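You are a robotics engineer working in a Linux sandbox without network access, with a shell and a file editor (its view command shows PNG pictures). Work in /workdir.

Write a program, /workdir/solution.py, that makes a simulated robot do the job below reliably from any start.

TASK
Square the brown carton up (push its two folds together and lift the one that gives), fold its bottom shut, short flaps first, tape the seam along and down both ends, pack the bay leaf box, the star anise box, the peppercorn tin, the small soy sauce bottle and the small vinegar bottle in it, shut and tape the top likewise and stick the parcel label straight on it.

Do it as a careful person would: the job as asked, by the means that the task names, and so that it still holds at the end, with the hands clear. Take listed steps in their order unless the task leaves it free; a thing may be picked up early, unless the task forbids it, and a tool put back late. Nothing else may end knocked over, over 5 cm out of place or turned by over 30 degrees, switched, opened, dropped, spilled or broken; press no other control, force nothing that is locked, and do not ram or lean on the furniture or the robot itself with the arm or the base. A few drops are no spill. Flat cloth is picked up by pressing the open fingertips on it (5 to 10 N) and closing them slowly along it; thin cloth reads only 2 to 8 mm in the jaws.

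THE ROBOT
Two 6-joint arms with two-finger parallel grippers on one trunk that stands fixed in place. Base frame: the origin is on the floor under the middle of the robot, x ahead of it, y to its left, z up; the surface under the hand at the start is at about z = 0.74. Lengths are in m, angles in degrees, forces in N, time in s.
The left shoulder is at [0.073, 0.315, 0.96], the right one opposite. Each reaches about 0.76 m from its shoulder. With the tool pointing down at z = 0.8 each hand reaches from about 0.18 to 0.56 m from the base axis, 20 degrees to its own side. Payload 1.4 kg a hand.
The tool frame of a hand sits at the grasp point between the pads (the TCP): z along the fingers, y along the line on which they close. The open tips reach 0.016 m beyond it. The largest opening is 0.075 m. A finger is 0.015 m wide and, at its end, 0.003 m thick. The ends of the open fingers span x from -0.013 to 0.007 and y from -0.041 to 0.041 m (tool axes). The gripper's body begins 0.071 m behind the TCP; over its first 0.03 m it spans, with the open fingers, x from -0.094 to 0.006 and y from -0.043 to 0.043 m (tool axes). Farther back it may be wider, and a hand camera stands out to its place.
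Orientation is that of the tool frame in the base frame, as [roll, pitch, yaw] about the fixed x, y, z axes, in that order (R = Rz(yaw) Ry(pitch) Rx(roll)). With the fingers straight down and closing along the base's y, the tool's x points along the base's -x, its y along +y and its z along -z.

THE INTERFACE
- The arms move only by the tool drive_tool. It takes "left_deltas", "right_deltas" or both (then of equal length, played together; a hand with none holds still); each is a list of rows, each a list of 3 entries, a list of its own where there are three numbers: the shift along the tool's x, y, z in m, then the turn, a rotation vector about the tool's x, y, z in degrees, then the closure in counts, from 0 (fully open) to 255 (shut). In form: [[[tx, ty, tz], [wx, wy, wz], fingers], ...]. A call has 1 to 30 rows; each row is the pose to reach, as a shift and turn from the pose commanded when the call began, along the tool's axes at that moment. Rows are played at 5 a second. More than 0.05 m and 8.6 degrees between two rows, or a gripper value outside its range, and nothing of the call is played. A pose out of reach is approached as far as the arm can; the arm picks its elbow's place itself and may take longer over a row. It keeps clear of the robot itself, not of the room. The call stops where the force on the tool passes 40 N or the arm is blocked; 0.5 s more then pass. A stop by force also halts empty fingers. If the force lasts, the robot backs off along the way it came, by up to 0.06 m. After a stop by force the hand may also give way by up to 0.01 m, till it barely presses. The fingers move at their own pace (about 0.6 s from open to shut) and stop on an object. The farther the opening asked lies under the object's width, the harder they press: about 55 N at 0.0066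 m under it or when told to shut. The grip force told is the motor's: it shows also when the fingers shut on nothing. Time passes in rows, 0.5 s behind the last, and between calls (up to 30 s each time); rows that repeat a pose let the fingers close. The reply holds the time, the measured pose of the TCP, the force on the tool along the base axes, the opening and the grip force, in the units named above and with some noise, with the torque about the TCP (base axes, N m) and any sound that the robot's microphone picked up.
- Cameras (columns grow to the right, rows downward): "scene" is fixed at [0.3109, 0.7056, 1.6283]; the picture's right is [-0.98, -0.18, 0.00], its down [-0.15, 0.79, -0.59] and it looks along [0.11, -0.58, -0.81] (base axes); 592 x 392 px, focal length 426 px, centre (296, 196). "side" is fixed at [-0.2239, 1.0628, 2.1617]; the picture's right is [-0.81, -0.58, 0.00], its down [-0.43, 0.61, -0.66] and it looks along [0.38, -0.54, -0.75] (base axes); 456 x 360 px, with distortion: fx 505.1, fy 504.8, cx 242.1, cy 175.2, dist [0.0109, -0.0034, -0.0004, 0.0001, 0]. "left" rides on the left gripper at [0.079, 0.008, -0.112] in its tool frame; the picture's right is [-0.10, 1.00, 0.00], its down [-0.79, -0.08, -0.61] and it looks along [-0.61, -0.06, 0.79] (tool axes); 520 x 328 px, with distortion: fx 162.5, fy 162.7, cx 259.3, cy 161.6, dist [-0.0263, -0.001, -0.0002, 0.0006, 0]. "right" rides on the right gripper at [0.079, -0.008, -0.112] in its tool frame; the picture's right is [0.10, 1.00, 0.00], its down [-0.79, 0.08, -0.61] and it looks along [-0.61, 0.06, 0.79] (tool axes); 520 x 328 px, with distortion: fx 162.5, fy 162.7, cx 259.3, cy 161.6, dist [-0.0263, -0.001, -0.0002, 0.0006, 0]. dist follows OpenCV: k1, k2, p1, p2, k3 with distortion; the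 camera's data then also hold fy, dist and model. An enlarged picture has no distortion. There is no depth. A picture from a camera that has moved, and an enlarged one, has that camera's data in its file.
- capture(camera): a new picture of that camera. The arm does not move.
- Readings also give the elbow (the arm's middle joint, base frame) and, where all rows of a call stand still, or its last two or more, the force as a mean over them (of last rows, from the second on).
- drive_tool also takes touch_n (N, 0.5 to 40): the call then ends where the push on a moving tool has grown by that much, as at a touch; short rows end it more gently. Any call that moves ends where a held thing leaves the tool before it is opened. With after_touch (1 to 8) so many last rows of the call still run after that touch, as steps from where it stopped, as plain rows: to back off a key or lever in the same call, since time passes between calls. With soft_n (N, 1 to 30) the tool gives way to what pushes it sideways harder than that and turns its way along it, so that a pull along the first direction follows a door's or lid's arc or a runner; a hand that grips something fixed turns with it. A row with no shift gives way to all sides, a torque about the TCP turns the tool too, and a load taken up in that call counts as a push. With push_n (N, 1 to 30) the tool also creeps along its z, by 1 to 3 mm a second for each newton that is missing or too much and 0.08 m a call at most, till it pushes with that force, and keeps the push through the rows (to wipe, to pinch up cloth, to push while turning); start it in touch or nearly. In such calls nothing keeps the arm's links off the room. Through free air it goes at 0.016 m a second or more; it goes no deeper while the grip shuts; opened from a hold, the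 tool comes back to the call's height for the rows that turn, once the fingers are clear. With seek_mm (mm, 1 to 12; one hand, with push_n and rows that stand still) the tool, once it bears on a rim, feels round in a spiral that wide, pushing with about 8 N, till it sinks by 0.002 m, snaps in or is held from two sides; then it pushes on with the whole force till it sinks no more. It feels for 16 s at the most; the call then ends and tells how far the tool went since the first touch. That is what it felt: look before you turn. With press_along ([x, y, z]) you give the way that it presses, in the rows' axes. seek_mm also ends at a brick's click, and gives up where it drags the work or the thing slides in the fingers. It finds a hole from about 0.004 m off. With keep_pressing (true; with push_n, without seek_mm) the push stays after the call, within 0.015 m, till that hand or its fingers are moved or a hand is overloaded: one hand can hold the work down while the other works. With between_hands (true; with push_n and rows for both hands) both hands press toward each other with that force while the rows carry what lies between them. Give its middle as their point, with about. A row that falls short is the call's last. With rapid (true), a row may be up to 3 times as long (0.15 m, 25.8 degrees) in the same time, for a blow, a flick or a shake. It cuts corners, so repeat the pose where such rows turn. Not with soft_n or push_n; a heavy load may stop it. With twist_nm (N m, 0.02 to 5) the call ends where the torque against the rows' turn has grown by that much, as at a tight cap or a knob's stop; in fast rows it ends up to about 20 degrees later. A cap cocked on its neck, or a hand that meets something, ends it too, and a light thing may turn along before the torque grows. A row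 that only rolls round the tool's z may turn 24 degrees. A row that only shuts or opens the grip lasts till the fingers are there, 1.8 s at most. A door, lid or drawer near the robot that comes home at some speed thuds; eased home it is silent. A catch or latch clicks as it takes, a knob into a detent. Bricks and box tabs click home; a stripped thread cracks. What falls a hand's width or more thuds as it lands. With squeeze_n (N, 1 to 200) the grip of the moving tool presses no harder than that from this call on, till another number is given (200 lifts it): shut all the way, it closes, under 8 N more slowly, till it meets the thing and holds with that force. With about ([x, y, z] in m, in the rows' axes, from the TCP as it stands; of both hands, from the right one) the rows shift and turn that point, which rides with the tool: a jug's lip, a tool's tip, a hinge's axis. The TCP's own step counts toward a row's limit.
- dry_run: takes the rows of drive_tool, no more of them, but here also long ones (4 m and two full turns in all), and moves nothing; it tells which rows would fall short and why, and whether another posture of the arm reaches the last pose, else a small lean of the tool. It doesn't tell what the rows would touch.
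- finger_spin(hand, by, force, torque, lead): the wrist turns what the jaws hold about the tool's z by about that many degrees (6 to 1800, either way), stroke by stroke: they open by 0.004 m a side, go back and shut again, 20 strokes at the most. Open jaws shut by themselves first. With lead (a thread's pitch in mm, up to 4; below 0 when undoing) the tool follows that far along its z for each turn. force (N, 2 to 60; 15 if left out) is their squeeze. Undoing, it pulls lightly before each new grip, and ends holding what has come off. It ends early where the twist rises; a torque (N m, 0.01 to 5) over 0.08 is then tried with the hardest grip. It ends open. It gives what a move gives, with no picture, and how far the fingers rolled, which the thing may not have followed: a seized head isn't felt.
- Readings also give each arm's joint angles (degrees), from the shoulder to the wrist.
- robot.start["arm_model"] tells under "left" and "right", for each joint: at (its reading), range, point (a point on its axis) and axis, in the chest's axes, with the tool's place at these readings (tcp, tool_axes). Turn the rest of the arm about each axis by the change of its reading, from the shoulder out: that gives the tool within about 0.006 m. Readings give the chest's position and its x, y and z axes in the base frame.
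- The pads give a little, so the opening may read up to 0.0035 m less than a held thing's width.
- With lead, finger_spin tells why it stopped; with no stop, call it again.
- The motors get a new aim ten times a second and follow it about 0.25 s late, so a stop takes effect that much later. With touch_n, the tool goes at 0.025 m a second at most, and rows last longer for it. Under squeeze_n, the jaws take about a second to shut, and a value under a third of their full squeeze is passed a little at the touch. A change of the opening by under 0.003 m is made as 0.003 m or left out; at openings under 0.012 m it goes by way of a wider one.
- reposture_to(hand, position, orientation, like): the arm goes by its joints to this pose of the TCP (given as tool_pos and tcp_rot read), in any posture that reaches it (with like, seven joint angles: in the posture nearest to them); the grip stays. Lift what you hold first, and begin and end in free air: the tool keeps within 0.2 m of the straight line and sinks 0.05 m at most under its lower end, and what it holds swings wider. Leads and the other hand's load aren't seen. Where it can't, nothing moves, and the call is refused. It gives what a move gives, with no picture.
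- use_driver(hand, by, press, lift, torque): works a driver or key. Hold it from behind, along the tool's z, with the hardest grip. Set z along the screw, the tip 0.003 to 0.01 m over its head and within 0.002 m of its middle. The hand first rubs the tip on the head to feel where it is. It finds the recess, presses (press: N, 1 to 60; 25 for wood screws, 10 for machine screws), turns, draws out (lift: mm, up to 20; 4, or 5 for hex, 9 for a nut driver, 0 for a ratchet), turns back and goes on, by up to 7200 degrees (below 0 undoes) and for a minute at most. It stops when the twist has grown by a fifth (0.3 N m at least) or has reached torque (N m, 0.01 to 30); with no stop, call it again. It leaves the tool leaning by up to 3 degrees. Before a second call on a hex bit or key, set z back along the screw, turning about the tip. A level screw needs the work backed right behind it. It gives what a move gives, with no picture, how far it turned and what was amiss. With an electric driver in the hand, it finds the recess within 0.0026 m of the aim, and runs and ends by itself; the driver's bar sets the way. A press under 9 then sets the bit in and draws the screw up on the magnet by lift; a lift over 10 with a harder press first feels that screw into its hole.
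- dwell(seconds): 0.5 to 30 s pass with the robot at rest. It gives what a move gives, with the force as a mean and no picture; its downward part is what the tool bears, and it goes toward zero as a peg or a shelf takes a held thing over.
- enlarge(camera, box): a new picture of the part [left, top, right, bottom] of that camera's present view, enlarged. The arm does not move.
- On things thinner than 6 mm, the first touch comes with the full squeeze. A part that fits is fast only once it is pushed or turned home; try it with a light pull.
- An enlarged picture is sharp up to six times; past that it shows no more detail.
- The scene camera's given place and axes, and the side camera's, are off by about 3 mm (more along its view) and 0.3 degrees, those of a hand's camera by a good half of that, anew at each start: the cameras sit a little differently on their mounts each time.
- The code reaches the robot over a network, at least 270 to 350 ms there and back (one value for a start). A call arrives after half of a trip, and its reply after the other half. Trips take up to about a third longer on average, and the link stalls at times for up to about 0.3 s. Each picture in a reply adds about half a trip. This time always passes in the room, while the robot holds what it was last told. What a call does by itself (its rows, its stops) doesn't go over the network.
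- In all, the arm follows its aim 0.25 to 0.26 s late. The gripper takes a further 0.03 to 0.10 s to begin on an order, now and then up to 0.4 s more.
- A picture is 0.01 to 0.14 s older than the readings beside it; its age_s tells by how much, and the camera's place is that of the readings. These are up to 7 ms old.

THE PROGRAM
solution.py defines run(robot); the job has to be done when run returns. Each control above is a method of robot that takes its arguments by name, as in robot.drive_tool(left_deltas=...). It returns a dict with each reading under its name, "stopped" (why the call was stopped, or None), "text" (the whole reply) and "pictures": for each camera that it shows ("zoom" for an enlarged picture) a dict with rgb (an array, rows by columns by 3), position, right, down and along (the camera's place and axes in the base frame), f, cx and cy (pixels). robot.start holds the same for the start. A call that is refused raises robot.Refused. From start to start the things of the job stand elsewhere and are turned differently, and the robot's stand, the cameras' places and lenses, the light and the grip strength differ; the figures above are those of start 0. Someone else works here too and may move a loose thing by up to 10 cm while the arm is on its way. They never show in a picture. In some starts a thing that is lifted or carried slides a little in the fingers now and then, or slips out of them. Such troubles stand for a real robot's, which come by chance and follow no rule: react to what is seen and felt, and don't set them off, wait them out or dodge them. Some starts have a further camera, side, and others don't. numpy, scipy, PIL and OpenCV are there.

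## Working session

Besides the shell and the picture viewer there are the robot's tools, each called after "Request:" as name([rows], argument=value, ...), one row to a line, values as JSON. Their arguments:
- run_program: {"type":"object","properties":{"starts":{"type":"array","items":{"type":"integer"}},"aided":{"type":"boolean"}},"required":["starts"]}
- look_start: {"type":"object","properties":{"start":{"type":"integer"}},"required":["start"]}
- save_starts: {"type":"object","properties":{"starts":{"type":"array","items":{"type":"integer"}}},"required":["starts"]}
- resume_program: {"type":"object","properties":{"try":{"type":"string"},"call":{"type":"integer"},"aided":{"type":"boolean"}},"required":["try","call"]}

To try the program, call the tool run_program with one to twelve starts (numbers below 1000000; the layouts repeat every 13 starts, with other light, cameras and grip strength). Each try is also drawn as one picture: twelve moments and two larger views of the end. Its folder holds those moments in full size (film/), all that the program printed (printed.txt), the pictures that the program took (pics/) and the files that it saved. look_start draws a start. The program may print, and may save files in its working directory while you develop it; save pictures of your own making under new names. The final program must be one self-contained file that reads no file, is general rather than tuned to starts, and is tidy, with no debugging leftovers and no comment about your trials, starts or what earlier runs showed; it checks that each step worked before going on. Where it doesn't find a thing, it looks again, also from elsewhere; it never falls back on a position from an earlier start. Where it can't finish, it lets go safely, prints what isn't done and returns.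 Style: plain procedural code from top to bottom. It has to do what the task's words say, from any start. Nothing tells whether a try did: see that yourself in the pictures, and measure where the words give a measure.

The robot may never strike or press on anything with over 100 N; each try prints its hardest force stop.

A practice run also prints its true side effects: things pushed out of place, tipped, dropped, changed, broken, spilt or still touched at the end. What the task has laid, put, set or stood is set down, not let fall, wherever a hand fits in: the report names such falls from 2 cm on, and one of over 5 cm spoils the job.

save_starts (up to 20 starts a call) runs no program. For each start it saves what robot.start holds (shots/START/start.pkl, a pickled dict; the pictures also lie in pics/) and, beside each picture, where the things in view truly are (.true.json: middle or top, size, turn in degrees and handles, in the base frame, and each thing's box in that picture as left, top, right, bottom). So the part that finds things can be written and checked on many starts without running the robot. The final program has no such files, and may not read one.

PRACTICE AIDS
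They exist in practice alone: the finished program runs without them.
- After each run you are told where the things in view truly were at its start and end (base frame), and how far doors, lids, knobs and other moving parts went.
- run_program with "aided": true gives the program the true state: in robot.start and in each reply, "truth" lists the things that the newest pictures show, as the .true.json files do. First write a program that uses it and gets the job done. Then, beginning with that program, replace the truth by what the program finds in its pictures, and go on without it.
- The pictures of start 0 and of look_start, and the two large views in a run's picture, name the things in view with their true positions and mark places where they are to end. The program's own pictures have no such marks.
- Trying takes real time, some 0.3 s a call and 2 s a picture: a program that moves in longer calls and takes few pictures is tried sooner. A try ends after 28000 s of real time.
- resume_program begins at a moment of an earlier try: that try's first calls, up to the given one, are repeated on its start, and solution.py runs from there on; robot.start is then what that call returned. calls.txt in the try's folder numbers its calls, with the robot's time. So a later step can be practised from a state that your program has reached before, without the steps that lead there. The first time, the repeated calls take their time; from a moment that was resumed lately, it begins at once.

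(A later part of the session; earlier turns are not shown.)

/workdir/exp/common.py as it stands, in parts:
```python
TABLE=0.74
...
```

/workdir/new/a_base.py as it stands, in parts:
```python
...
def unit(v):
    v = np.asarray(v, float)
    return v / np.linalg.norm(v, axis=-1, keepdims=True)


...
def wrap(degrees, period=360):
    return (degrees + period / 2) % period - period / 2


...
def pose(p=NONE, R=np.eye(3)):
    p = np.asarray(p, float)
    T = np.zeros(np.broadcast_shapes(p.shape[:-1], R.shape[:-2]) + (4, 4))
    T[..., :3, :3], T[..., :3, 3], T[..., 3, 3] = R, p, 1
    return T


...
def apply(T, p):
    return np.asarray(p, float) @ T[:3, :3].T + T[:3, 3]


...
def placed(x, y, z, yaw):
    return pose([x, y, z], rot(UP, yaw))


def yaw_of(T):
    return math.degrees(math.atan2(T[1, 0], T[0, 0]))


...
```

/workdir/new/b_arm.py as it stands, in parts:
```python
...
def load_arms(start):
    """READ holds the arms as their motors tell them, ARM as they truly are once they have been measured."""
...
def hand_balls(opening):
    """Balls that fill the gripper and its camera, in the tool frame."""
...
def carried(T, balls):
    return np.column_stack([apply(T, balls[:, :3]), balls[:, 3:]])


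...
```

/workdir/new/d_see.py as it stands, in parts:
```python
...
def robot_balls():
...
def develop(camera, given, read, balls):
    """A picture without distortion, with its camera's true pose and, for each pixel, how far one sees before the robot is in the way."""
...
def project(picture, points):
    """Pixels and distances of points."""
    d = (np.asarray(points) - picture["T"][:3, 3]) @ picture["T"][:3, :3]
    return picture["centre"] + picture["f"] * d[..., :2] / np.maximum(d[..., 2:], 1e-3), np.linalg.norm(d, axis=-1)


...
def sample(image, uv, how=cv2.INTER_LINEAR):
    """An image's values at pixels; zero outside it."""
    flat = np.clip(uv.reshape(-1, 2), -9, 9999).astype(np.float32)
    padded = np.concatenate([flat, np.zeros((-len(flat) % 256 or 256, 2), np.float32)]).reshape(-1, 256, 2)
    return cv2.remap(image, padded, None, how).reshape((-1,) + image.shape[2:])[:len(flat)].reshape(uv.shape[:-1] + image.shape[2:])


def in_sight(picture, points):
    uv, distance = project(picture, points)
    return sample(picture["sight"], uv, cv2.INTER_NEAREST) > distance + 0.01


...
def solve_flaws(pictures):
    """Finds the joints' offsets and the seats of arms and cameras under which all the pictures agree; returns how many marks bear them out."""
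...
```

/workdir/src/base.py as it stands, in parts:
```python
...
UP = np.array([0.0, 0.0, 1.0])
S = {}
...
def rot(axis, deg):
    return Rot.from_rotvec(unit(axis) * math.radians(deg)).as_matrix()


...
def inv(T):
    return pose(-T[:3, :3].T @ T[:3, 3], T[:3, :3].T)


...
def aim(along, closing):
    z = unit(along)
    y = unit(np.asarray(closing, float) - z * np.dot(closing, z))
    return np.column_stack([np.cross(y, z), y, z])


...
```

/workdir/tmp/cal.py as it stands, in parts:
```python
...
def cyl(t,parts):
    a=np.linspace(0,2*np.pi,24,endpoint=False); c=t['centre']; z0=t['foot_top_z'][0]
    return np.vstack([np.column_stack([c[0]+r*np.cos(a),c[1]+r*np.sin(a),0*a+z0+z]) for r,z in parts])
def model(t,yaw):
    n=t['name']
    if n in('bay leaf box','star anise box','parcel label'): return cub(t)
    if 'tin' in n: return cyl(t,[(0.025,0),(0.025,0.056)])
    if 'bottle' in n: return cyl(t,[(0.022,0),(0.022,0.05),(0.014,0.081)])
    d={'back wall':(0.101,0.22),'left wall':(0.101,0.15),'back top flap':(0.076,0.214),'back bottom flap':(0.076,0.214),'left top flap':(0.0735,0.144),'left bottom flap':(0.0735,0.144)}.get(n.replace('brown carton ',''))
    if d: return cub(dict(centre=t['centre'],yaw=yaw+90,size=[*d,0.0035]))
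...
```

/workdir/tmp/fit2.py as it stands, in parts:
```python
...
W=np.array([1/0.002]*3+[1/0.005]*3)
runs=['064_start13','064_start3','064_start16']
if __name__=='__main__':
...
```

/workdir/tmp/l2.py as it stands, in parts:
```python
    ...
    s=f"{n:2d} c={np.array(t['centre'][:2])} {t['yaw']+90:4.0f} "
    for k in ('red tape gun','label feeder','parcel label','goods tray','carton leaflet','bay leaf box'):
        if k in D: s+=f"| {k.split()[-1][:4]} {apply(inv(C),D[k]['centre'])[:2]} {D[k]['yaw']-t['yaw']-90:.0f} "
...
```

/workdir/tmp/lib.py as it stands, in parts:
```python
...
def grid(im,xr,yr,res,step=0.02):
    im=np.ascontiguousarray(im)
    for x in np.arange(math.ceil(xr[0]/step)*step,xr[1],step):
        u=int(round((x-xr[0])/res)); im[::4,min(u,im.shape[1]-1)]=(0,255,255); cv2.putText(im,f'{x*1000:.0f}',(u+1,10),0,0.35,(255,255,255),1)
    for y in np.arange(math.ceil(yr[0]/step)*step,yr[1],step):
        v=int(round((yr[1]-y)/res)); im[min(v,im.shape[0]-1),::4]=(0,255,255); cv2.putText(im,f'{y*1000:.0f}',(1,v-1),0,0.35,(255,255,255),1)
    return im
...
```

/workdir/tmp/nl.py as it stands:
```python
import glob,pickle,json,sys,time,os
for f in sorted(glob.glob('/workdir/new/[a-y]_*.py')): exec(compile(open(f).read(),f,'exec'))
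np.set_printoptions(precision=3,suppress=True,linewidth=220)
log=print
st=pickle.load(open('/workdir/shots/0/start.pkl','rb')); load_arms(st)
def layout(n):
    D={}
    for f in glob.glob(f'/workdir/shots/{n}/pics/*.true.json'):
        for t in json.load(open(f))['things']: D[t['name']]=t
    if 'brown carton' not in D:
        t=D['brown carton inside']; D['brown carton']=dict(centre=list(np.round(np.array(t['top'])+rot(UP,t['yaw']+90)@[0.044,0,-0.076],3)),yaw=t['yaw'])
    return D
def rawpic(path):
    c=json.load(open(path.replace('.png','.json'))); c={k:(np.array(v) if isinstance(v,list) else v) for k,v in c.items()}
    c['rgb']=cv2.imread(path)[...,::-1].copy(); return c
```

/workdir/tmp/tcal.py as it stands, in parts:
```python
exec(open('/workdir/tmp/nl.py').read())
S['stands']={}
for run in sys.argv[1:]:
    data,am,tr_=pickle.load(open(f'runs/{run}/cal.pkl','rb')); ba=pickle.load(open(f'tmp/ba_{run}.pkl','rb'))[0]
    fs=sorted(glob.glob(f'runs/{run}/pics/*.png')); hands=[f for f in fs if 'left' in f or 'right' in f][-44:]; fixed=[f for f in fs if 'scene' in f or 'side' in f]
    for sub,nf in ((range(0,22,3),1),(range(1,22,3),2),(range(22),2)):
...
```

View /workdir/tmp/a.jpg

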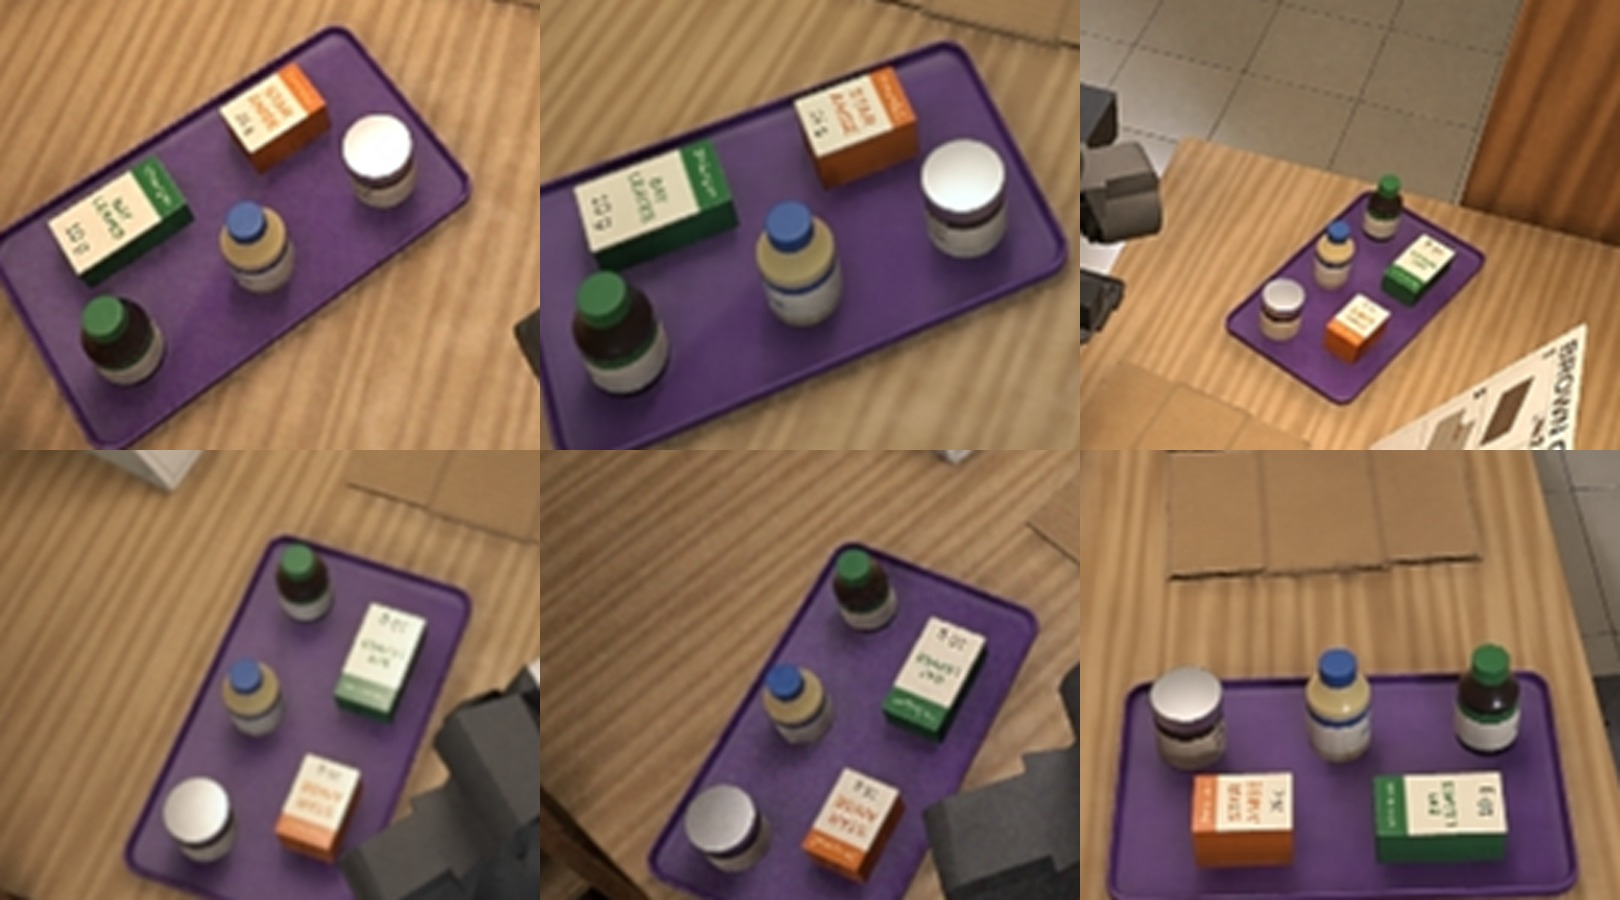

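```bash
cd /workdir && cat > tmp/v1.py <<'E'
exec(open('/workdir/tmp/nl.py').read())
S['stands']={'scene':pose(),'side':pose()}; S['whole']={}
run='064_start13'; data,am,D=pickle.load(open(f'runs/{run}/cal.pkl','rb')); ba=pickle.load(open(f'tmp/ba_{run}.pkl','rb'))[0]
fs=sorted(glob.glob(f'runs/{run}/pics/*.png')); hands=[f for f in fs if 'left' in f or 'right' in f][-44:]
P=[]
for d,f in zip(ba,hands):
    p=develop(d['hand'],rawpic(f),d['T'],carried(d['T'],hand_balls(0.075))); p['T']=d['Ttrue']@inv(d['T'])@p['T']; P.append(p)
def plane(p,T,xr,yr,res,step=0.01):
    u,v=np.meshgrid(np.arange(*xr,res),np.arange(yr[1],yr[0],-res)); im=np.ascontiguousarray(sample(p['rgb'],project(p,apply(T,np.stack([u,v,0*u],-1)))[0],cv2.INTER_CUBIC))
    for x in np.arange(math.ceil(xr[0]/step)*step,xr[1],step):
        k=min(int(round((x-xr[0])/res)),im.shape[1]-1); im[::6,k]=(0,255,255); cv2.putText(im,f'{x*1000:.0f}',(k+1,10),0,0.33,(255,255,255),1)
    for y in np.arange(math.ceil(yr[0]/step)*step,yr[1],step):
        k=min(int(round((yr[1]-y)/res)),im.shape[0]-1); im[k,::6]=(0,255,255); cv2.putText(im,f'{y*1000:.0f}',(1,k-1),0,0.33,(255,255,255),1)
    return im
def bestview(pts,n,key=None):
    c=np.mean(pts,0); ok=[p for p in P if in_sight(p,np.array(pts)).all()]
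    return max(ok,key=key or (lambda p:unit(p['T'][:3,3]-c)@n/np.linalg.norm(p['T'][:3,3]-c)))
ims=[]
for name in ('small soy sauce bottle','small vinegar bottle','peppercorn tin'):
    c=np.array(D[name]['centre']); p=bestview([c+0.04*UP,c-0.03*UP,c+0.03*X,c-0.03*X,c+0.03*Y,c-0.03*Y],UP,lambda p:(1-unit(p['T'][:3,3]-c)[2])/np.linalg.norm(p['T'][:3,3]-c)**1.5); d=unit((p['T'][:3,3]-c)*[1,1,0])
    print(name,'elev',np.degrees(np.arcsin(unit(p['T'][:3,3]-c)[2])))
    ims.append(plane(p,pose([*c[:2],0.744],np.column_stack([np.cross(UP,d),UP,d])),(-0.04,0.04),(-0.02,0.1),0.0003))
for name in ('bay leaf box','star anise box'):
    t=D[name]; T=placed(*t['centre'][:2],t['foot_top_z'][1],t['yaw']); ims.append(plane(bestview(apply(T,[[0.03,0.05,0],[-0.03,-0.05,0],[0.03,-0.05,0],[-0.03,0.05,0]]),UP),T,(-0.04,0.04),(-0.06,0.06),0.0003))
t=D['label feeder']; T=placed(*t['centre'][:2],0.815,t['yaw']); ims.append(plane(bestview(apply(T,[[0.06,0.06,0],[-0.06,-0.09,0],[0.06,-0.09,0],[-0.06,0.06,0]]),UP),T,(-0.08,0.08),(-0.11,0.09),0.0005,0.02))
row=np.hstack([i[:400] for i in ims]); ims=[]
t=D['red tape gun']
for z in (0.787,0.798):
    T=placed(*t['centre'][:2],z,t['yaw']); ims.append(plane(bestview(apply(T,[[0.15,0.06,0],[-0.15,-0.02,0],[0,0,0],[0.15,-0.06,0],[-0.08,-0.02,0]]),UP),T,(-0.17,0.17),(-0.1,0.1),0.0006,0.02))
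t=D['carton leaflet']; print(t); T=placed(*t['centre'],t['yaw']+90)@pose(NONE,aim([-sin(50),0,cos(50)],UP)); ims.append(plane(bestview(apply(T,[[0.17,0.15,0],[-0.17,-0.15,0],[0,0,0],[0.17,-0.15,0],[-0.17,0.15,0]]),T[:3,2]),T,(-0.25,0.25),(-0.22,0.22),0.0013,0.05))
r2=np.hstack([i[:330] for i in ims]); out=np.zeros((730,max(row.shape[1],r2.shape[1]),3),np.uint8); out[:400,:row.shape[1]]=row; out[400:,:r2.shape[1]]=r2
cv2.imwrite('tmp/a.jpg',out[...,::-1],[1,92])
E
python3 tmp/v1.py
```

```text
small soy sauce bottle elev 31.1471502992251
small vinegar bottle elev 26.300893681195774
peppercorn tin elev 34.19491241803873Traceback (most recent call last):
  File "/workdir/tmp/v1.py", line 25, in <module>
    t=D['label feeder']; T=placed(*t['centre'][:2],0.815,t['yaw']); ims.append(plane(bestview(apply(T,[[0.06,0.06,0],[-0.06,-0.09,0],[0.06,-0.09,0],[-0.06,0.06,0]]),UP),T,(-0.08,0.08),(-0.11,0.09),0.0005,0.02))
      ~^^^^^^^^^^^^^^^^
KeyError: 'label feeder'
```

```bash
cd /workdir && sed -i "s/^P=\[\]/P=[]; D={**layout(0),**D,'carton leaflet':dict(centre=[0.77,-0.053,0.873],yaw=-94)}/" tmp/v1.py && python3 tmp/v1.py
```

```text
small soy sauce bottle elev 31.1471502992251
small vinegar bottle elev 26.300893681195774
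peppercorn tin elev 34.19491241803873
{'centre': [0.77, -0.053, 0.873], 'yaw': -94}
```

View /workdir/tmp/a.jpg

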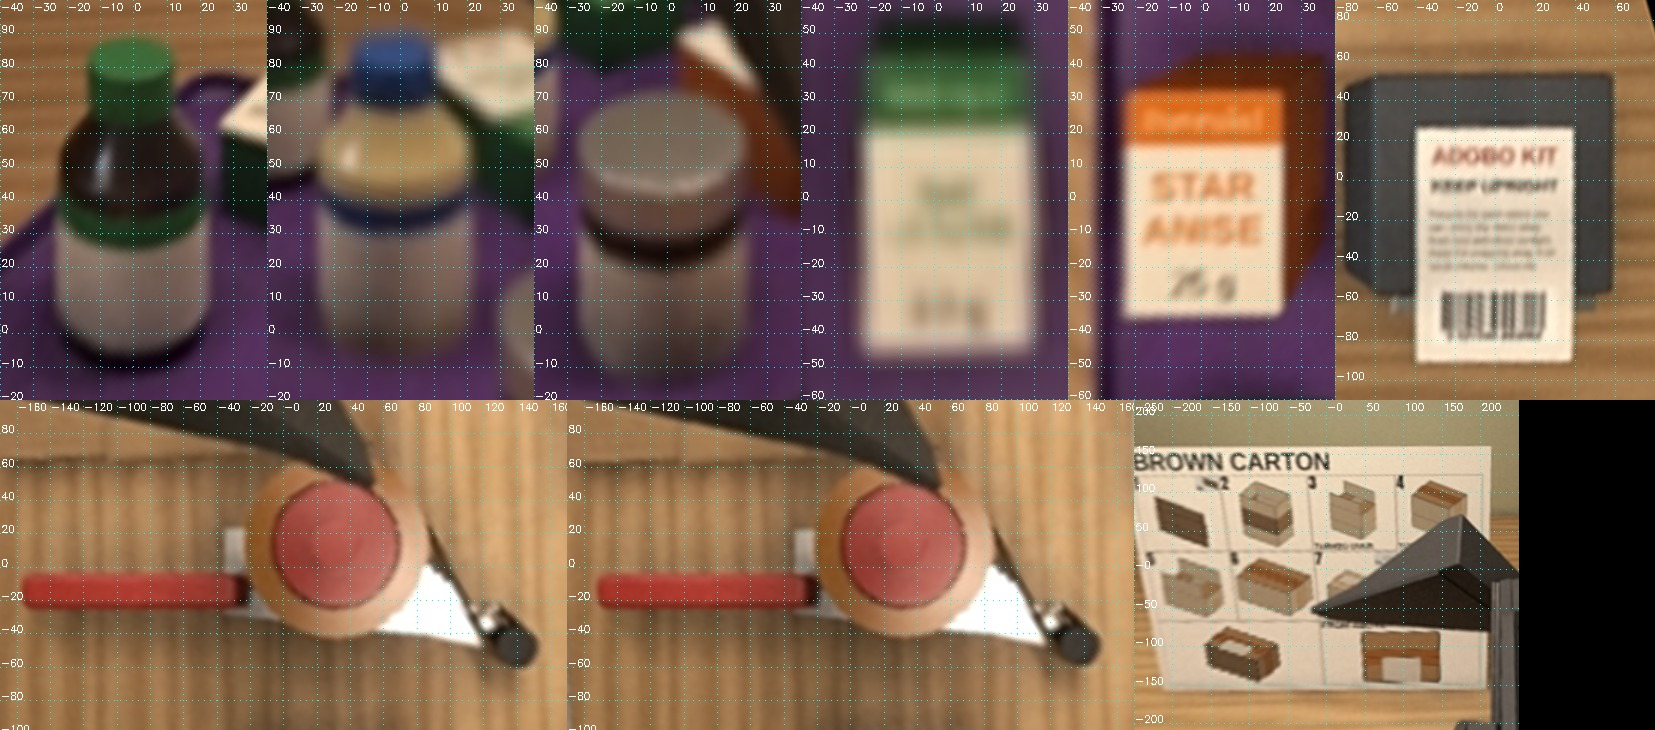

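Request:
save_starts(starts=[13,14,15,16,17,18,19,20,21,22,23,24,25,27,28,29,30,31,32,33])

```text
shots/13: start.pkl, pics/000_scene.true.json, pics/000_right.true.json, pics/000_left.true.json, pics/000_side.true.json
shots/14: start.pkl, pics/000_scene.true.json, pics/000_right.true.json, pics/000_left.true.json, pics/000_side.true.json
shots/15: start.pkl, pics/000_scene.true.json, pics/000_right.true.json, pics/000_left.true.json, pics/000_side.true.json
shots/16: start.pkl, pics/000_scene.true.json, pics/000_right.true.json, pics/000_left.true.json, pics/000_side.true.json
shots/17: start.pkl, pics/000_scene.true.json, pics/000_right.true.json, pics/000_left.true.json, pics/000_side.true.json
shots/18: start.pkl, pics/000_scene.true.json, pics/000_right.true.json, pics/000_left.true.json, pics/000_side.true.json
shots/19: start.pkl, pics/000_scene.true.json, pics/000_right.true.json, pics/000_left.true.json, pics/000_side.true.json
shots/20: start.pkl, pics/000_scene.true.json, pics/000_right.true.json, pics/000_left.true.json, pics/000_side.true.json
shots/21: start.pkl, pics/000_scene.true.json, pics/000_right.true.json, pics/000_left.true.json, pics/000_side.true.json
shots/22: start.pkl, pics/000_scene.true.json, pics/000_right.true.json, pics/000_left.true.json, pics/000_side.true.json
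shots/23: start.pkl, pics/000_scene.true.json, pics/000_right.true.json, pics/000_left.true.json, pics/000_side.true.json
shots/24: start.pkl, pics/000_scene.true.json, pics/000_right.true.json, pics/000_left.true.json, pics/000_side.true.json
shots/25: start.pkl, pics/000_scene.true.json, pics/000_right.true.json, pics/000_left.true.json, pics/000_side.true.json
shots/27: start.pkl, pics/000_scene.true.json, pics/000_right.true.json, pics/000_left.true.json, pics/000_side.true.json
shots/28: start.pkl, pics/000_scene.true.json, pics/000_right.true.json, pics/000_left.true.json, pics/000_side.true.json
shots/29: start.pkl, pics/000_scene.true.json, pics/000_right.true.json, pics/000_left.true.json, pics/000_side.true.json
shots/30: start.pkl, pics/000_scene.true.json, pics/000_right.true.json, pics/000_left.true.json, pics/000_side.true.json
shots/31: start.pkl, pics/000_scene.true.json, pics/000_right.true.json, pics/000_left.true.json, pics/000_side.true.json
shots/32: start.pkl, pics/000_scene.true.json, pics/000_right.true.json, pics/000_left.true.json, pics/000_side.true.json
shots/33: start.pkl, pics/000_scene.true.json, pics/000_right.true.json, pics/000_left.true.json, pics/000_side.true.json
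```

```bash
cd /workdir
cat > new/e_things.py <<'E'
# ---------------------------------------------------------------- finding the coloured things

def patch(colour, middle, u, v, step=0.005):
    """Probes (place, normal, area, colour) on a rectangle with half sides u and v; it faces along u x v."""
    a, b = (np.linspace(-1, 1, 2 * max(2, round(2 * np.linalg.norm(w) / step)) + 1)[1::2] for w in (u, v))
    places = (middle + a[:, None, None] * u + b[:, None] * v).reshape(-1, 3)
    normal = np.cross(u, v)
    return np.column_stack([places, np.tile([*unit(normal), 4 * np.linalg.norm(normal) / len(places), COLOURS.index(colour)], (len(places), 1))])


def brick(colour, low, high, faces="xXyYZ", step=0.005):
    middle, half = (np.array(high) + low) / 2, np.diag(np.subtract(high, low)) / 2
    parts = []
    for face in faces:
        k, sign = "xyz".index(face.lower()), 1 if face.isupper() else -1
        parts.append(patch(colour, middle + sign * half[k], sign * half[(k + 1) % 3], half[(k + 2) % 3], step))
    return np.vstack(parts)


def turned(profile, middle=NONE, step=0.004):
    """Probes on a turned shape; its profile is a list of (colour, radius, height, next radius, next height), going up and in."""
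    rows = []
    for colour, r0, z0, r1, z1 in profile:
        length = math.hypot(r1 - r0, z1 - z0)
        rings = max(1, round(length / step))
        for s in (np.arange(rings) + 0.5) / rings:
            r, z = r0 + s * (r1 - r0), z0 + s * (z1 - z0)
            n = max(5, round(2 * math.pi * r / step))
            for a in (np.arange(n) + s * rings) * 360 / n:
                out = np.array([cos(a), sin(a), 0])
                rows.append([*(middle + r * out + z * UP), *((out * (z1 - z0) + UP * (r0 - r1)) / length), 2 * math.pi * r / n * length / rings, COLOURS.index(colour)])
    return np.array(rows)


def spice_box(colour, size):
    x, y, z = np.array(size) / 2
    return np.vstack([brick(colour, [-x, -y, -z], [x, y, z], "xXyYz"), brick(colour, [-x, y / 2, 0], [x, y, z], "Z"), brick("white", [-x, -y, 0], [x, y / 2, z], "Z")])


def bottle(cap, contents):
    return turned([("white", 0.022, 0.005, 0.022, 0.039), (cap, 0.022, 0.039, 0.022, 0.046), (contents, 0.022, 0.047, 0.02, 0.058), (contents, 0.02, 0.058, 0.0135, 0.066),
                   (cap, 0.0125, 0.067, 0.0125, 0.081), (cap, 0.0125, 0.081, 0, 0.081)], -0.0405 * UP)


COLOURS = ["white", "green", "blue", "red", "orange", "purple", "dark", "wood", "roll", "pale"]
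GOODS = {
    "bay leaf box": dict(size=np.array([0.048, 0.085, 0.032]), round=False, probes=spice_box("green", [0.048, 0.085, 0.032])),
    "star anise box": dict(size=np.array([0.045, 0.065, 0.04]), round=False, probes=spice_box("orange", [0.045, 0.065, 0.04])),
    "peppercorn tin": dict(size=np.array([0.05, 0.05, 0.056]), round=True, probes=turned(
        [("white", 0.024, 0.004, 0.024, 0.036), ("dark", 0.024, 0.038, 0.024, 0.043), ("white", 0.025, 0.045, 0.025, 0.056), ("white", 0.025, 0.056, 0, 0.056)], -0.028 * UP)),
    "small soy sauce bottle": dict(size=np.array([0.044, 0.044, 0.081]), round=True, probes=bottle("green", "dark")),
    "small vinegar bottle": dict(size=np.array([0.044, 0.044, 0.081]), round=True, probes=bottle("blue", "pale"))}
HUB = np.array([0.039, 0.01, 0.0])
GUN_PROBES = np.vstack([brick("red", [-0.1535, -0.028, -0.018], [-0.03, -0.006, 0.018], "xyYZ", 0.006),
                        turned([("red", 0.037, 0.028, 0, 0.028), ("roll", 0.053, -0.022, 0.053, 0.025), ("roll", 0.053, 0.025, 0.04, 0.025)], HUB, 0.006)])
LABEL_PROBES = brick("white", [-0.038, -0.057, -0.001], [0.038, 0.057, 0], "Z")
FEEDER_PROBES = np.vstack([brick("dark", [-0.058, -0.026, -0.075], [0.058, 0.082, 0], "xXY", 0.012), brick("dark", [-0.058, 0.059, -0.01], [0.058, 0.082, 0], "Z"),
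                           brick("dark", [-0.058, -0.026, -0.01], [-0.04, 0.059, 0], "Z"), brick("dark", [0.04, -0.026, -0.01], [0.058, 0.059, 0], "Z")])
TRAY_PROBES = brick("purple", [-0.095, -0.155, 0], [0.095, 0.155, 0.006], "Z", 0.012)


E
cat > tmp/col.py <<'E'
exec(open('/workdir/tmp/nl.py').read())
S['stands']={'scene':pose(),'side':pose()}
L={n:layout(n) for n in range(13)}
for n in range(13,34):
    if os.path.exists(f'shots/{n}'): L[n%13]={**layout(n),**L[n%13]}
pickle.dump(L,open('tmp/L.pkl','wb'))
R=[]
for n in range(34):
  if not os.path.exists(f'shots/{n}'): continue
  s=pickle.load(open(f'shots/{n}/start.pkl','rb')); S['reply']=s; D=L[n%13]
  for cam in ('scene','side'):
    if cam not in s['pictures']: continue
    p=develop(cam,s['pictures'][cam],None,robot_balls()); t=D['brown carton']
    M={k:(GOODS[k]['probes'],placed(*D[k]['centre'],D[k]['yaw'])) for k in GOODS}
    for k,pr in (('red tape gun',GUN_PROBES),('parcel label',np.vstack([LABEL_PROBES,FEEDER_PROBES])),('goods tray',TRAY_PROBES)):
        if k in D: M[k]=(pr,placed(*D[k]['centre'],D[k]['yaw']))
    M['card']=(brick('wood',[-0.1,-0.24,0],[0.1,0.09,0.01],'Z',0.02),placed(*t['centre'][:2],0.74,t['yaw']+90))
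    u,v=np.meshgrid(np.arange(0.35,0.6,0.01),np.arange(-0.4,0.5,0.01)); G=np.stack([u,v,0*u+0.74],-1).reshape(-1,3); G=G[in_sight(p,G)]
    lg=np.log(cv2.GaussianBlur(p['rgb'].astype(np.float32),(0,0),0.7)+8); F=np.dstack([lg[...,0]-lg[...,1],lg[...,2]-lg[...,1],lg.mean(2)])
    w=sample(F,project(p,G)[0]); w=np.median(w[(w[:,0]-w[:,1]>0.35)],0); R.append(('REF',cam,*w))
    if cam=='side': continue
    for k,(pr,T) in M.items():
        P=apply(T,pr[:,:3]); N=pr[:,3:6]@T[:3,:3].T; c=(N*unit(p['T'][:3,3]-P)).sum(1); ok=(c>0.45)&in_sight(p,P); f=sample(F,project(p,P)[0])-w
        for col in np.unique(pr[:,7]):
            for nm,m in (('top',N[:,2]>0.7),('side',N[:,2]<=0.7)):
                m=m&ok&(pr[:,7]==col)
                if m.sum()>6: R.append((COLOURS[int(col)],k.split()[-2:][0][:5]+' '+nm,*np.median(f[m],0)))
for key in sorted({r[:2] for r in R}):
    v=np.array([r[2:] for r in R if r[:2]==key]); print(f'{key[0]:7s}{key[1]:12s}',len(v),'a',np.percentile(v[:,0],[5,50,95]).round(2),'b',np.percentile(v[:,1],[5,50,95]).round(2),'L',np.percentile(v[:,2],[5,50,95]).round(2))
E
python3 tmp/col.py
```

```text
REF    scene        33 a [0.23 0.27 0.32] b [-0.42 -0.39 -0.35] L [4.68 4.79 4.97]
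REF    side         33 a [0.21 0.28 0.34] b [-0.46 -0.39 -0.32] L [4.65 4.82 5.05]
blue   vineg side   19 a [-0.23 -0.16 -0.1 ] b [0.16 0.34 0.53] L [-0.67 -0.39  0.  ]
blue   vineg top    31 a [-0.56 -0.45 -0.29] b [0.53 0.76 0.8 ] L [-0.48 -0.2   0.04]
dark   parce side   14 a [-0.23 -0.21 -0.09] b [0.19 0.36 0.42] L [-1.12 -0.94 -0.84]
dark   parce top    26 a [-0.24 -0.22 -0.19] b [0.29 0.33 0.35] L [-0.63 -0.53 -0.4 ]
dark   peppe side   11 a [-0.07 -0.    0.07] b [0.22 0.32 0.43] L [-1.08 -0.65 -0.25]
dark   sauce side   32 a [-0.13 -0.05  0.01] b [0.09 0.22 0.28] L [-1.37 -1.26 -1.01]
green  leaf side    21 a [-0.7  -0.52 -0.1 ] b [-0.08  0.07  0.61] L [-1.28 -1.12 -0.82]
green  leaf top     33 a [-0.73 -0.62 -0.35] b [-0.1  -0.03  0.15] L [-0.44 -0.32  0.11]
green  sauce side   24 a [-0.61 -0.29 -0.13] b [-0.07  0.05  0.25] L [-1.17 -0.91 -0.6 ]
green  sauce top    31 a [-0.75 -0.65 -0.37] b [-0.18 -0.07  0.09] L [-0.65 -0.38 -0.07]
orange anise side   17 a [0.37 0.43 0.48] b [-0.4  -0.28  0.13] L [-1.07 -0.91 -0.69]
orange anise top    29 a [-0.06  0.22  0.29] b [-0.33 -0.13  0.19] L [-0.14  0.03  0.46]
pale   vineg side   31 a [-0.13 -0.1  -0.08] b [0.04 0.06 0.2 ] L [-0.16  0.01  0.15]
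purple goods top    18 a [-0.02  0.04  0.1 ] b [0.52 0.68 0.74] L [-0.5  -0.39 -0.2 ]
red    tape side    10 a [0.38 0.7  0.76] b [0.03 0.07 0.12] L [-0.93 -0.83 -0.71]
red    tape top     22 a [0.26 0.72 0.87] b [0.07 0.14 0.23] L [-0.52 -0.48 -0.15]
roll   tape side    17 a [0.2  0.24 0.27] b [-0.6  -0.55 -0.29] L [-1.23 -0.79 -0.69]
roll   tape top     18 a [0.17 0.21 0.24] b [-0.53 -0.46 -0.16] L [-0.49 -0.29 -0.15]
white  anise top    32 a [-0.22 -0.15 -0.09] b [0.18 0.21 0.26] L [0.39 0.49 0.61]
white  leaf top     33 a [-0.27 -0.2  -0.18] b [0.19 0.21 0.28] L [0.35 0.5  0.62]
white  parce top    25 a [-0.22 -0.2  -0.19] b [0.28 0.29 0.32] L [0.23 0.45 0.54]
white  peppe side   13 a [-0.15 -0.06  0.01] b [0.21 0.3  0.38] L [-0.54 -0.3  -0.09]
white  peppe top    30 a [-0.28 -0.21 -0.18] b [0.3  0.33 0.39] L [-0.1   0.48  0.68]
white  sauce side   23 a [-0.2  -0.13 -0.08] b [0.21 0.28 0.43] L [-0.47 -0.25 -0.05]
white  vineg side   17 a [-0.17 -0.12 -0.08] b [0.29 0.3  0.37] L [-0.39 -0.17  0.02]
wood   card top     33 a [-0.    0.    0.01] b [-0.01 -0.    0.01] L [-0.05 -0.01  0.01]
```

```bash
cd /workdir && python3 - <<'E'
s=open('new/e_things.py').read()
s=s.replace('''COLOURS = ["white", "green", "blue", "red", "orange", "purple", "dark", "wood", "roll", "pale"]''','''COLOURS = ["bright", "white", "green", "blue", "red", "orange", "roll", "purple", "dark", "wood", "other"]''')
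s=s.replace('''brick("white", [-x, -y, 0], [x, y / 2, z], "Z")''','''brick("bright", [-x, -y, 0], [x, y / 2, z], "Z")''').replace('bottle("blue", "pale")','bottle("blue", "wood")')
s=s.replace('''LABEL_PROBES = brick("white",''','''LABEL_PROBES = brick("bright",''')
s+='''BOARD = pose(NONE, aim([-sin(50), 0, cos(50)], UP))
BOARD_PROBES = brick("white", [-0.21, -0.16, -0.001], [0.21, 0.16, 0], "Z", 0.02)
BOARD_PROBES[:, :6] = np.hstack([apply(BOARD, BOARD_PROBES[:, :3]), apply(BOARD, BOARD_PROBES[:, 3:6])])
TABLE_GRID = np.stack([*np.meshgrid(np.arange(0.3, 0.75, 0.01), np.arange(-0.6, 0.65, 0.01))], -1).reshape(-1, 2)


def ramp(value, none, full):
    return np.clip((value - none) / (full - none), 0, 1)


def colours(picture):
    """For each of the colours a map from -1 (not this colour) to 1; the table's wood is the standard for hue and brightness."""
    if "colours" not in picture:
        logs = np.log(cv2.GaussianBlur(picture["rgb"].astype(np.float32), (0, 0), 0.7) + 8)
        hues = np.dstack([logs[..., 0] - logs[..., 1], logs[..., 2] - logs[..., 1], logs.mean(2)])
        spots = np.column_stack([TABLE_GRID, np.full(len(TABLE_GRID), TABLE)])
        wood = sample(hues, project(picture, spots[in_sight(picture, spots)])[0])
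        wood = wood[(np.abs(wood[:, 0] - 0.28) < 0.17) & (np.abs(wood[:, 1] + 0.39) < 0.17)]
        known = S.setdefault("wood", {})
        if len(wood) > 150:
            known[picture["camera"]] = np.r_[np.median(wood[:, :2], 0), np.percentile(wood[:, 2], 60)]
        a, b, light = (hues - known.get(picture["camera"], [0.27, -0.39, 4.8])).astype(np.float32).transpose(2, 0, 1)
        grey = ramp(np.hypot(a + 0.18, b - 0.29), 0.25, 0.14)
        maps = dict(
            bright=ramp(light, -0.1, 0.2) * ramp(b - a, 0.12, 0.25), white=grey * ramp(light, -0.85, -0.5),
            green=ramp(a, -0.25, -0.38) * ramp(b + a, 0.05, -0.1), blue=ramp(b, 0.42, 0.55) * ramp(a, -0.15, -0.28),
            red=ramp(a, 0.15, 0.3) * ramp(a + b, 0.25, 0.45) * ramp(b - a, 0.15, 0), orange=ramp(a, 0.08, 0.2) * ramp(b, 0.25, 0.1),
            roll=ramp(a - b, 0.2, 0.45), purple=ramp(b, 0.38, 0.52) * ramp(a, -0.2, -0.08),
            dark=ramp(light, -0.1, -0.35) * ramp(b, 0, 0.12) * ramp(b, 0.58, 0.45), wood=ramp(np.hypot(a, b), 0.26, 0.14))
        maps["other"] = 1 - maps["white"] * ramp(light, -0.3, 0)
        picture["colours"] = np.vstack([2 * maps[name] - 1 for name in COLOURS]).astype(np.float32)
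    return picture["colours"]


def fineness(picture, place):
    """How much a picture counts for something at this place, by its pixels to the millimetre."""
    return min(picture["f"] / project(picture, place)[1] / 1000, 1.2) ** 2


def colour_match(picture, probes, T):
    """How well a picture agrees with a thing's probes at each of many poses, from -1 to 1; what is hidden counts as 0."""
    turn = T[:, :3, :3].transpose(0, 2, 1)
    places = T[:, None, :3, 3] + probes[:, :3] @ turn
    uv, distance = project(picture, places)
    facing = ((probes[:, 3:6] @ turn) * (picture["T"][:3, 3] - places)).sum(-1) / distance
    weight = probes[:, 6] * np.maximum(facing - 0.1, 0)
    seen = sample(picture["sight"], uv, cv2.INTER_NEAREST) > distance + 0.01
    uv[..., 1] += probes[:, 7] * len(picture["rgb"])
    return (weight * seen * sample(colours(picture), uv)).sum(1) / (weight.sum(1) + 1e-9)


def best_of(score, guess, spread, rounds=7, n=150):
    """Improves a guess of some numbers by trying many near it; returns them with their score."""
    dice, guess, cover = np.random.default_rng(0), np.array(guess, float), np.diag(np.square(spread))
    for _ in range(rounds):
        tries = dice.multivariate_normal(guess, cover, n)
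        tries[0] = guess
        good = tries[np.argsort(-score(tries))[:n // 8]]
        guess, cover = good.mean(0), 0.25 * cover + np.cov(good.T)
    return guess, score(guess[None])[0]


def flat_poses(numbers, z):
    return pose(np.column_stack([numbers[:, :2], np.full(len(numbers), z)]), rot(UP, numbers[:, 2]))


def lattice(low, high, step, yaws):
    return np.stack(np.meshgrid(np.arange(low[0], high[0], step), np.arange(low[1], high[1], step), yaws), -1).reshape(-1, 3)


def peaks(numbers, scores, count, gap):
    """The best few of many poses that are not beside one another."""
    picks, scores = [], scores.copy()
    for _ in range(count):
        picks.append(numbers[scores.argmax()])
        scores[np.linalg.norm((numbers - picks[-1])[:, :3] * [1, 1, 0.0008], axis=1) < gap] = -9
    return picks


def find(pictures, probes, z, low, high, yaws, step=0.012, rest=np.eye(4)):
    """The pose (x, y and yaw within bounds) at which a thing best fits the pictures, and how well it fits the best of them."""
    few, numbers = probes[np.random.default_rng(0).permutation(len(probes))[:90]], lattice(low, high, step, yaws)
    rough = sum(np.concatenate([colour_match(picture, few, T @ rest) for T in np.array_split(flat_poses(numbers, z), 1 + len(numbers) // 4000)]) for picture in pictures)
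    results = []
    for start in peaks(numbers, rough, 3, 2 * step):
        weights = np.array([fineness(picture, [*start[:2], z]) for picture in pictures])
        used = np.argsort(-weights * [max(colour_match(picture, probes, flat_poses(start[None], z) @ rest)[0] + 0.3, 0.01) for picture in pictures])[:4]

        def score(tries):
            return sum(weights[k] * colour_match(pictures[k], probes[::1 + len(probes) // 500], flat_poses(tries, z) @ rest) for k in used) / weights[used].sum()

        results.append(best_of(score, start, [0.6 * step, 0.6 * step, 8 if len(yaws) > 1 else 0.01]))
    numbers = max(results, key=lambda result: result[1])[0]
    T = flat_poses(numbers[None], z) @ rest
    return T[0], max(colour_match(picture, probes, T)[0] for picture in pictures)


'''
open('new/e_things.py','w').write(s)
E
cat > tmp/tf.py <<'E'
exec(open('/workdir/tmp/nl.py').read())
L=pickle.load(open('tmp/L.pkl','rb'))
def calpics(run,sub):
    data,am,tr_=pickle.load(open(f'runs/{run}/cal.pkl','rb')); fs=sorted(glob.glob(f'runs/{run}/pics/*.png')); hands=[f for f in fs if 'left' in f or 'right' in f][-44:]; fixed=[f for f in fs if 'scene' in f]
    load_arms(st); S['whole']={}; S['stands']={'scene':pose()}; S['whole']['scene']=develop('scene',rawpic(fixed[0]),None,[]); P=list(S['whole'].values())
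    for i in sub:
        for k in (2*i,2*i+1): d=data[k]; P.append(develop(d['hand'],rawpic(hands[k]),d['T'],carried(d['T'],hand_balls(0.075))))
    solve_flaws(P); return P
def test(P,D):
    s=''
    for k,pr,z,lo,hi,yaws in [(k,g['probes'],0.744+g['size'][2]/2,(0.25,0.1),(0.75,0.7),[0] if g['round'] else np.arange(0,360,30)) for k,g in GOODS.items()]+[('red tape gun',GUN_PROBES,0.769,(0.3,-0.5),(0.6,0),np.arange(-24,25,8)),('parcel label',np.vstack([LABEL_PROBES,FEEDER_PROBES]),0.815,(0.3,-0.65),(0.65,-0.15),np.arange(-120,-59,15))]:
        if k not in D: continue
        T,sc=find(P,pr,z,lo,hi,yaws); e=(T[:2,3]-D[k]['centre'][:2])*1000
        s+=f" | {k.split()[-2][:4]} {e[0]:.0f},{e[1]:.0f}"+(f",{wrap(yaw_of(T)-D[k]['yaw']):.0f}" if len(yaws)>1 else '')+f" {sc:.2f}"
    return s
if __name__=='__main__':
  for run,n in (('064_start13',0),('064_start3',3),('064_start16',3)):
    for sub in (range(0,22,3),range(1,22,3)):
        P=calpics(run,sub); t0=time.time(); print(run,test(P[1:],L[n]),f'{time.time()-t0:.0f}s'); print('   scene   ',test(P[:1],L[n]))
E
python3 tmp/tf.py
```

```text
flaws 3088 2347 [ 0.3  0.4  0.4  3.1  2.3 -0.8] [-0.   0.7  0.3  2.5 -1.3 -2.2]
064_start13  | leaf -13,2,0 0.71 | anis -12,2,0 0.63 | pepp 229,-197 0.88 | sauc -14,2 0.72 | vine -11,4 0.65 | tape -13,-3,0 0.80 | parc -9,-3,2 0.78 16s
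   scene     | leaf -12,1,-1 0.74 | anis -10,-0,2 0.59 | pepp -4,195 0.98 | sauc -104,157 0.33 | vine -267,-156 0.25 | tape -5,10,5 -0.78 | parc -0,-57,1 0.42
flaws 3522 2892 [ 0.3  0.1  0.1  3.4  2.3 -0.7] [-0.1  0.4  0.   2.6 -1.4 -2.3]
064_start13  | leaf -13,2,-4 0.81 | anis -12,2,-0 0.68 | pepp 241,-203 0.92 | sauc -222,252 0.49 | vine -10,3 0.67 | tape -12,-1,2 0.82 | parc -9,0,1 0.96 14s
   scene     | leaf -10,1,-1 0.74 | anis -353,54,-119 0.43 | pepp -269,37 1.00 | sauc -106,124 0.33 | vine -265,-156 0.25 | tape -3,10,5 -0.78 | parc -2,-55,-1 0.42
flaws 2896 2112 [-0.2  0.5 -1.   1.6  0.1 -1.9] [ 0.1  0.6  0.3 -3.  -0.4  3. ]
064_start3  | leaf -13,10,-5 0.72 | anis -7,6,4 0.62 | pepp 210,-397 0.97 | sauc 98,-496 0.20 | vine -8,7 0.82 | tape -1,3,-0 0.76 | parc 3,3,1 0.88 16s
   scene     | leaf 7,-6,1 0.68 | anis 6,-3,-8 0.57 | pepp 320,-289 0.88 | sauc 8,-5 0.54 | vine 8,-4 0.58 | tape 1,-0,0 0.72 | parc 1,1,1 0.89
flaws 2955 2323 [-0.1 -0.   0.2  1.4  0.2 -1.7] [ 0.1  0.3  0.1 -2.8 -0.8  3.1]
064_start3  | leaf -11,-0,-0 0.85 | anis -8,-2,1 0.67 | pepp 205,-245 0.91 | sauc -12,-2 0.71 | vine 212,-483 0.36 | tape -5,5,-0 0.79 | parc 1,6,2 0.78 13s
   scene     | leaf 8,-1,1 0.68 | anis 7,3,-8 0.57 | pepp 321,-285 0.88 | sauc 9,0 0.54 | vine 8,2 0.58 | tape 1,4,-0 0.72 | parc 1,5,1 0.89
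flaws 3068 2304 [-0.2  0.5 -0.9  1.6  0.2 -1.8] [ 0.1  0.4  0.3 -3.3 -0.5  2.6]
064_start16  | leaf -8,8,2 0.74 | anis -6,9,2 0.66 | pepp 209,-393 0.97 | sauc -9,10 0.46 | vine -5,9 0.86 | tape 1,3,1 0.77 | parc 5,3,1 0.89 16s
   scene     | leaf -3,2,5 0.73 | anis -2,2,2 0.58 | pepp 210,-435 0.91 | sauc -3,3 0.59 | vine -3,3 0.57 | tape -131,-339,-14 0.00 | parc 117,155,-19 0.55
flaws 3158 2604 [-0.1  0.1  0.1  1.3  0.2 -1.5] [ 0.1  0.4  0.  -2.9 -0.8  2.9]
064_start16  | leaf -5,5,-1 0.88 | anis -4,1,-0 0.52 | pepp 204,-243 0.91 | sauc -7,4 0.78 | vine 235,-404 0.35 | tape -1,6,1 0.81 | parc 6,7,1 0.79 14s
   scene     | leaf -6,6,5 0.73 | anis -5,6,2 0.58 | pepp 240,-388 0.91 | sauc -6,7 0.59 | vine -5,7 0.56 | tape -131,-339,-14 0.00 | parc 114,158,-19 0.55
```

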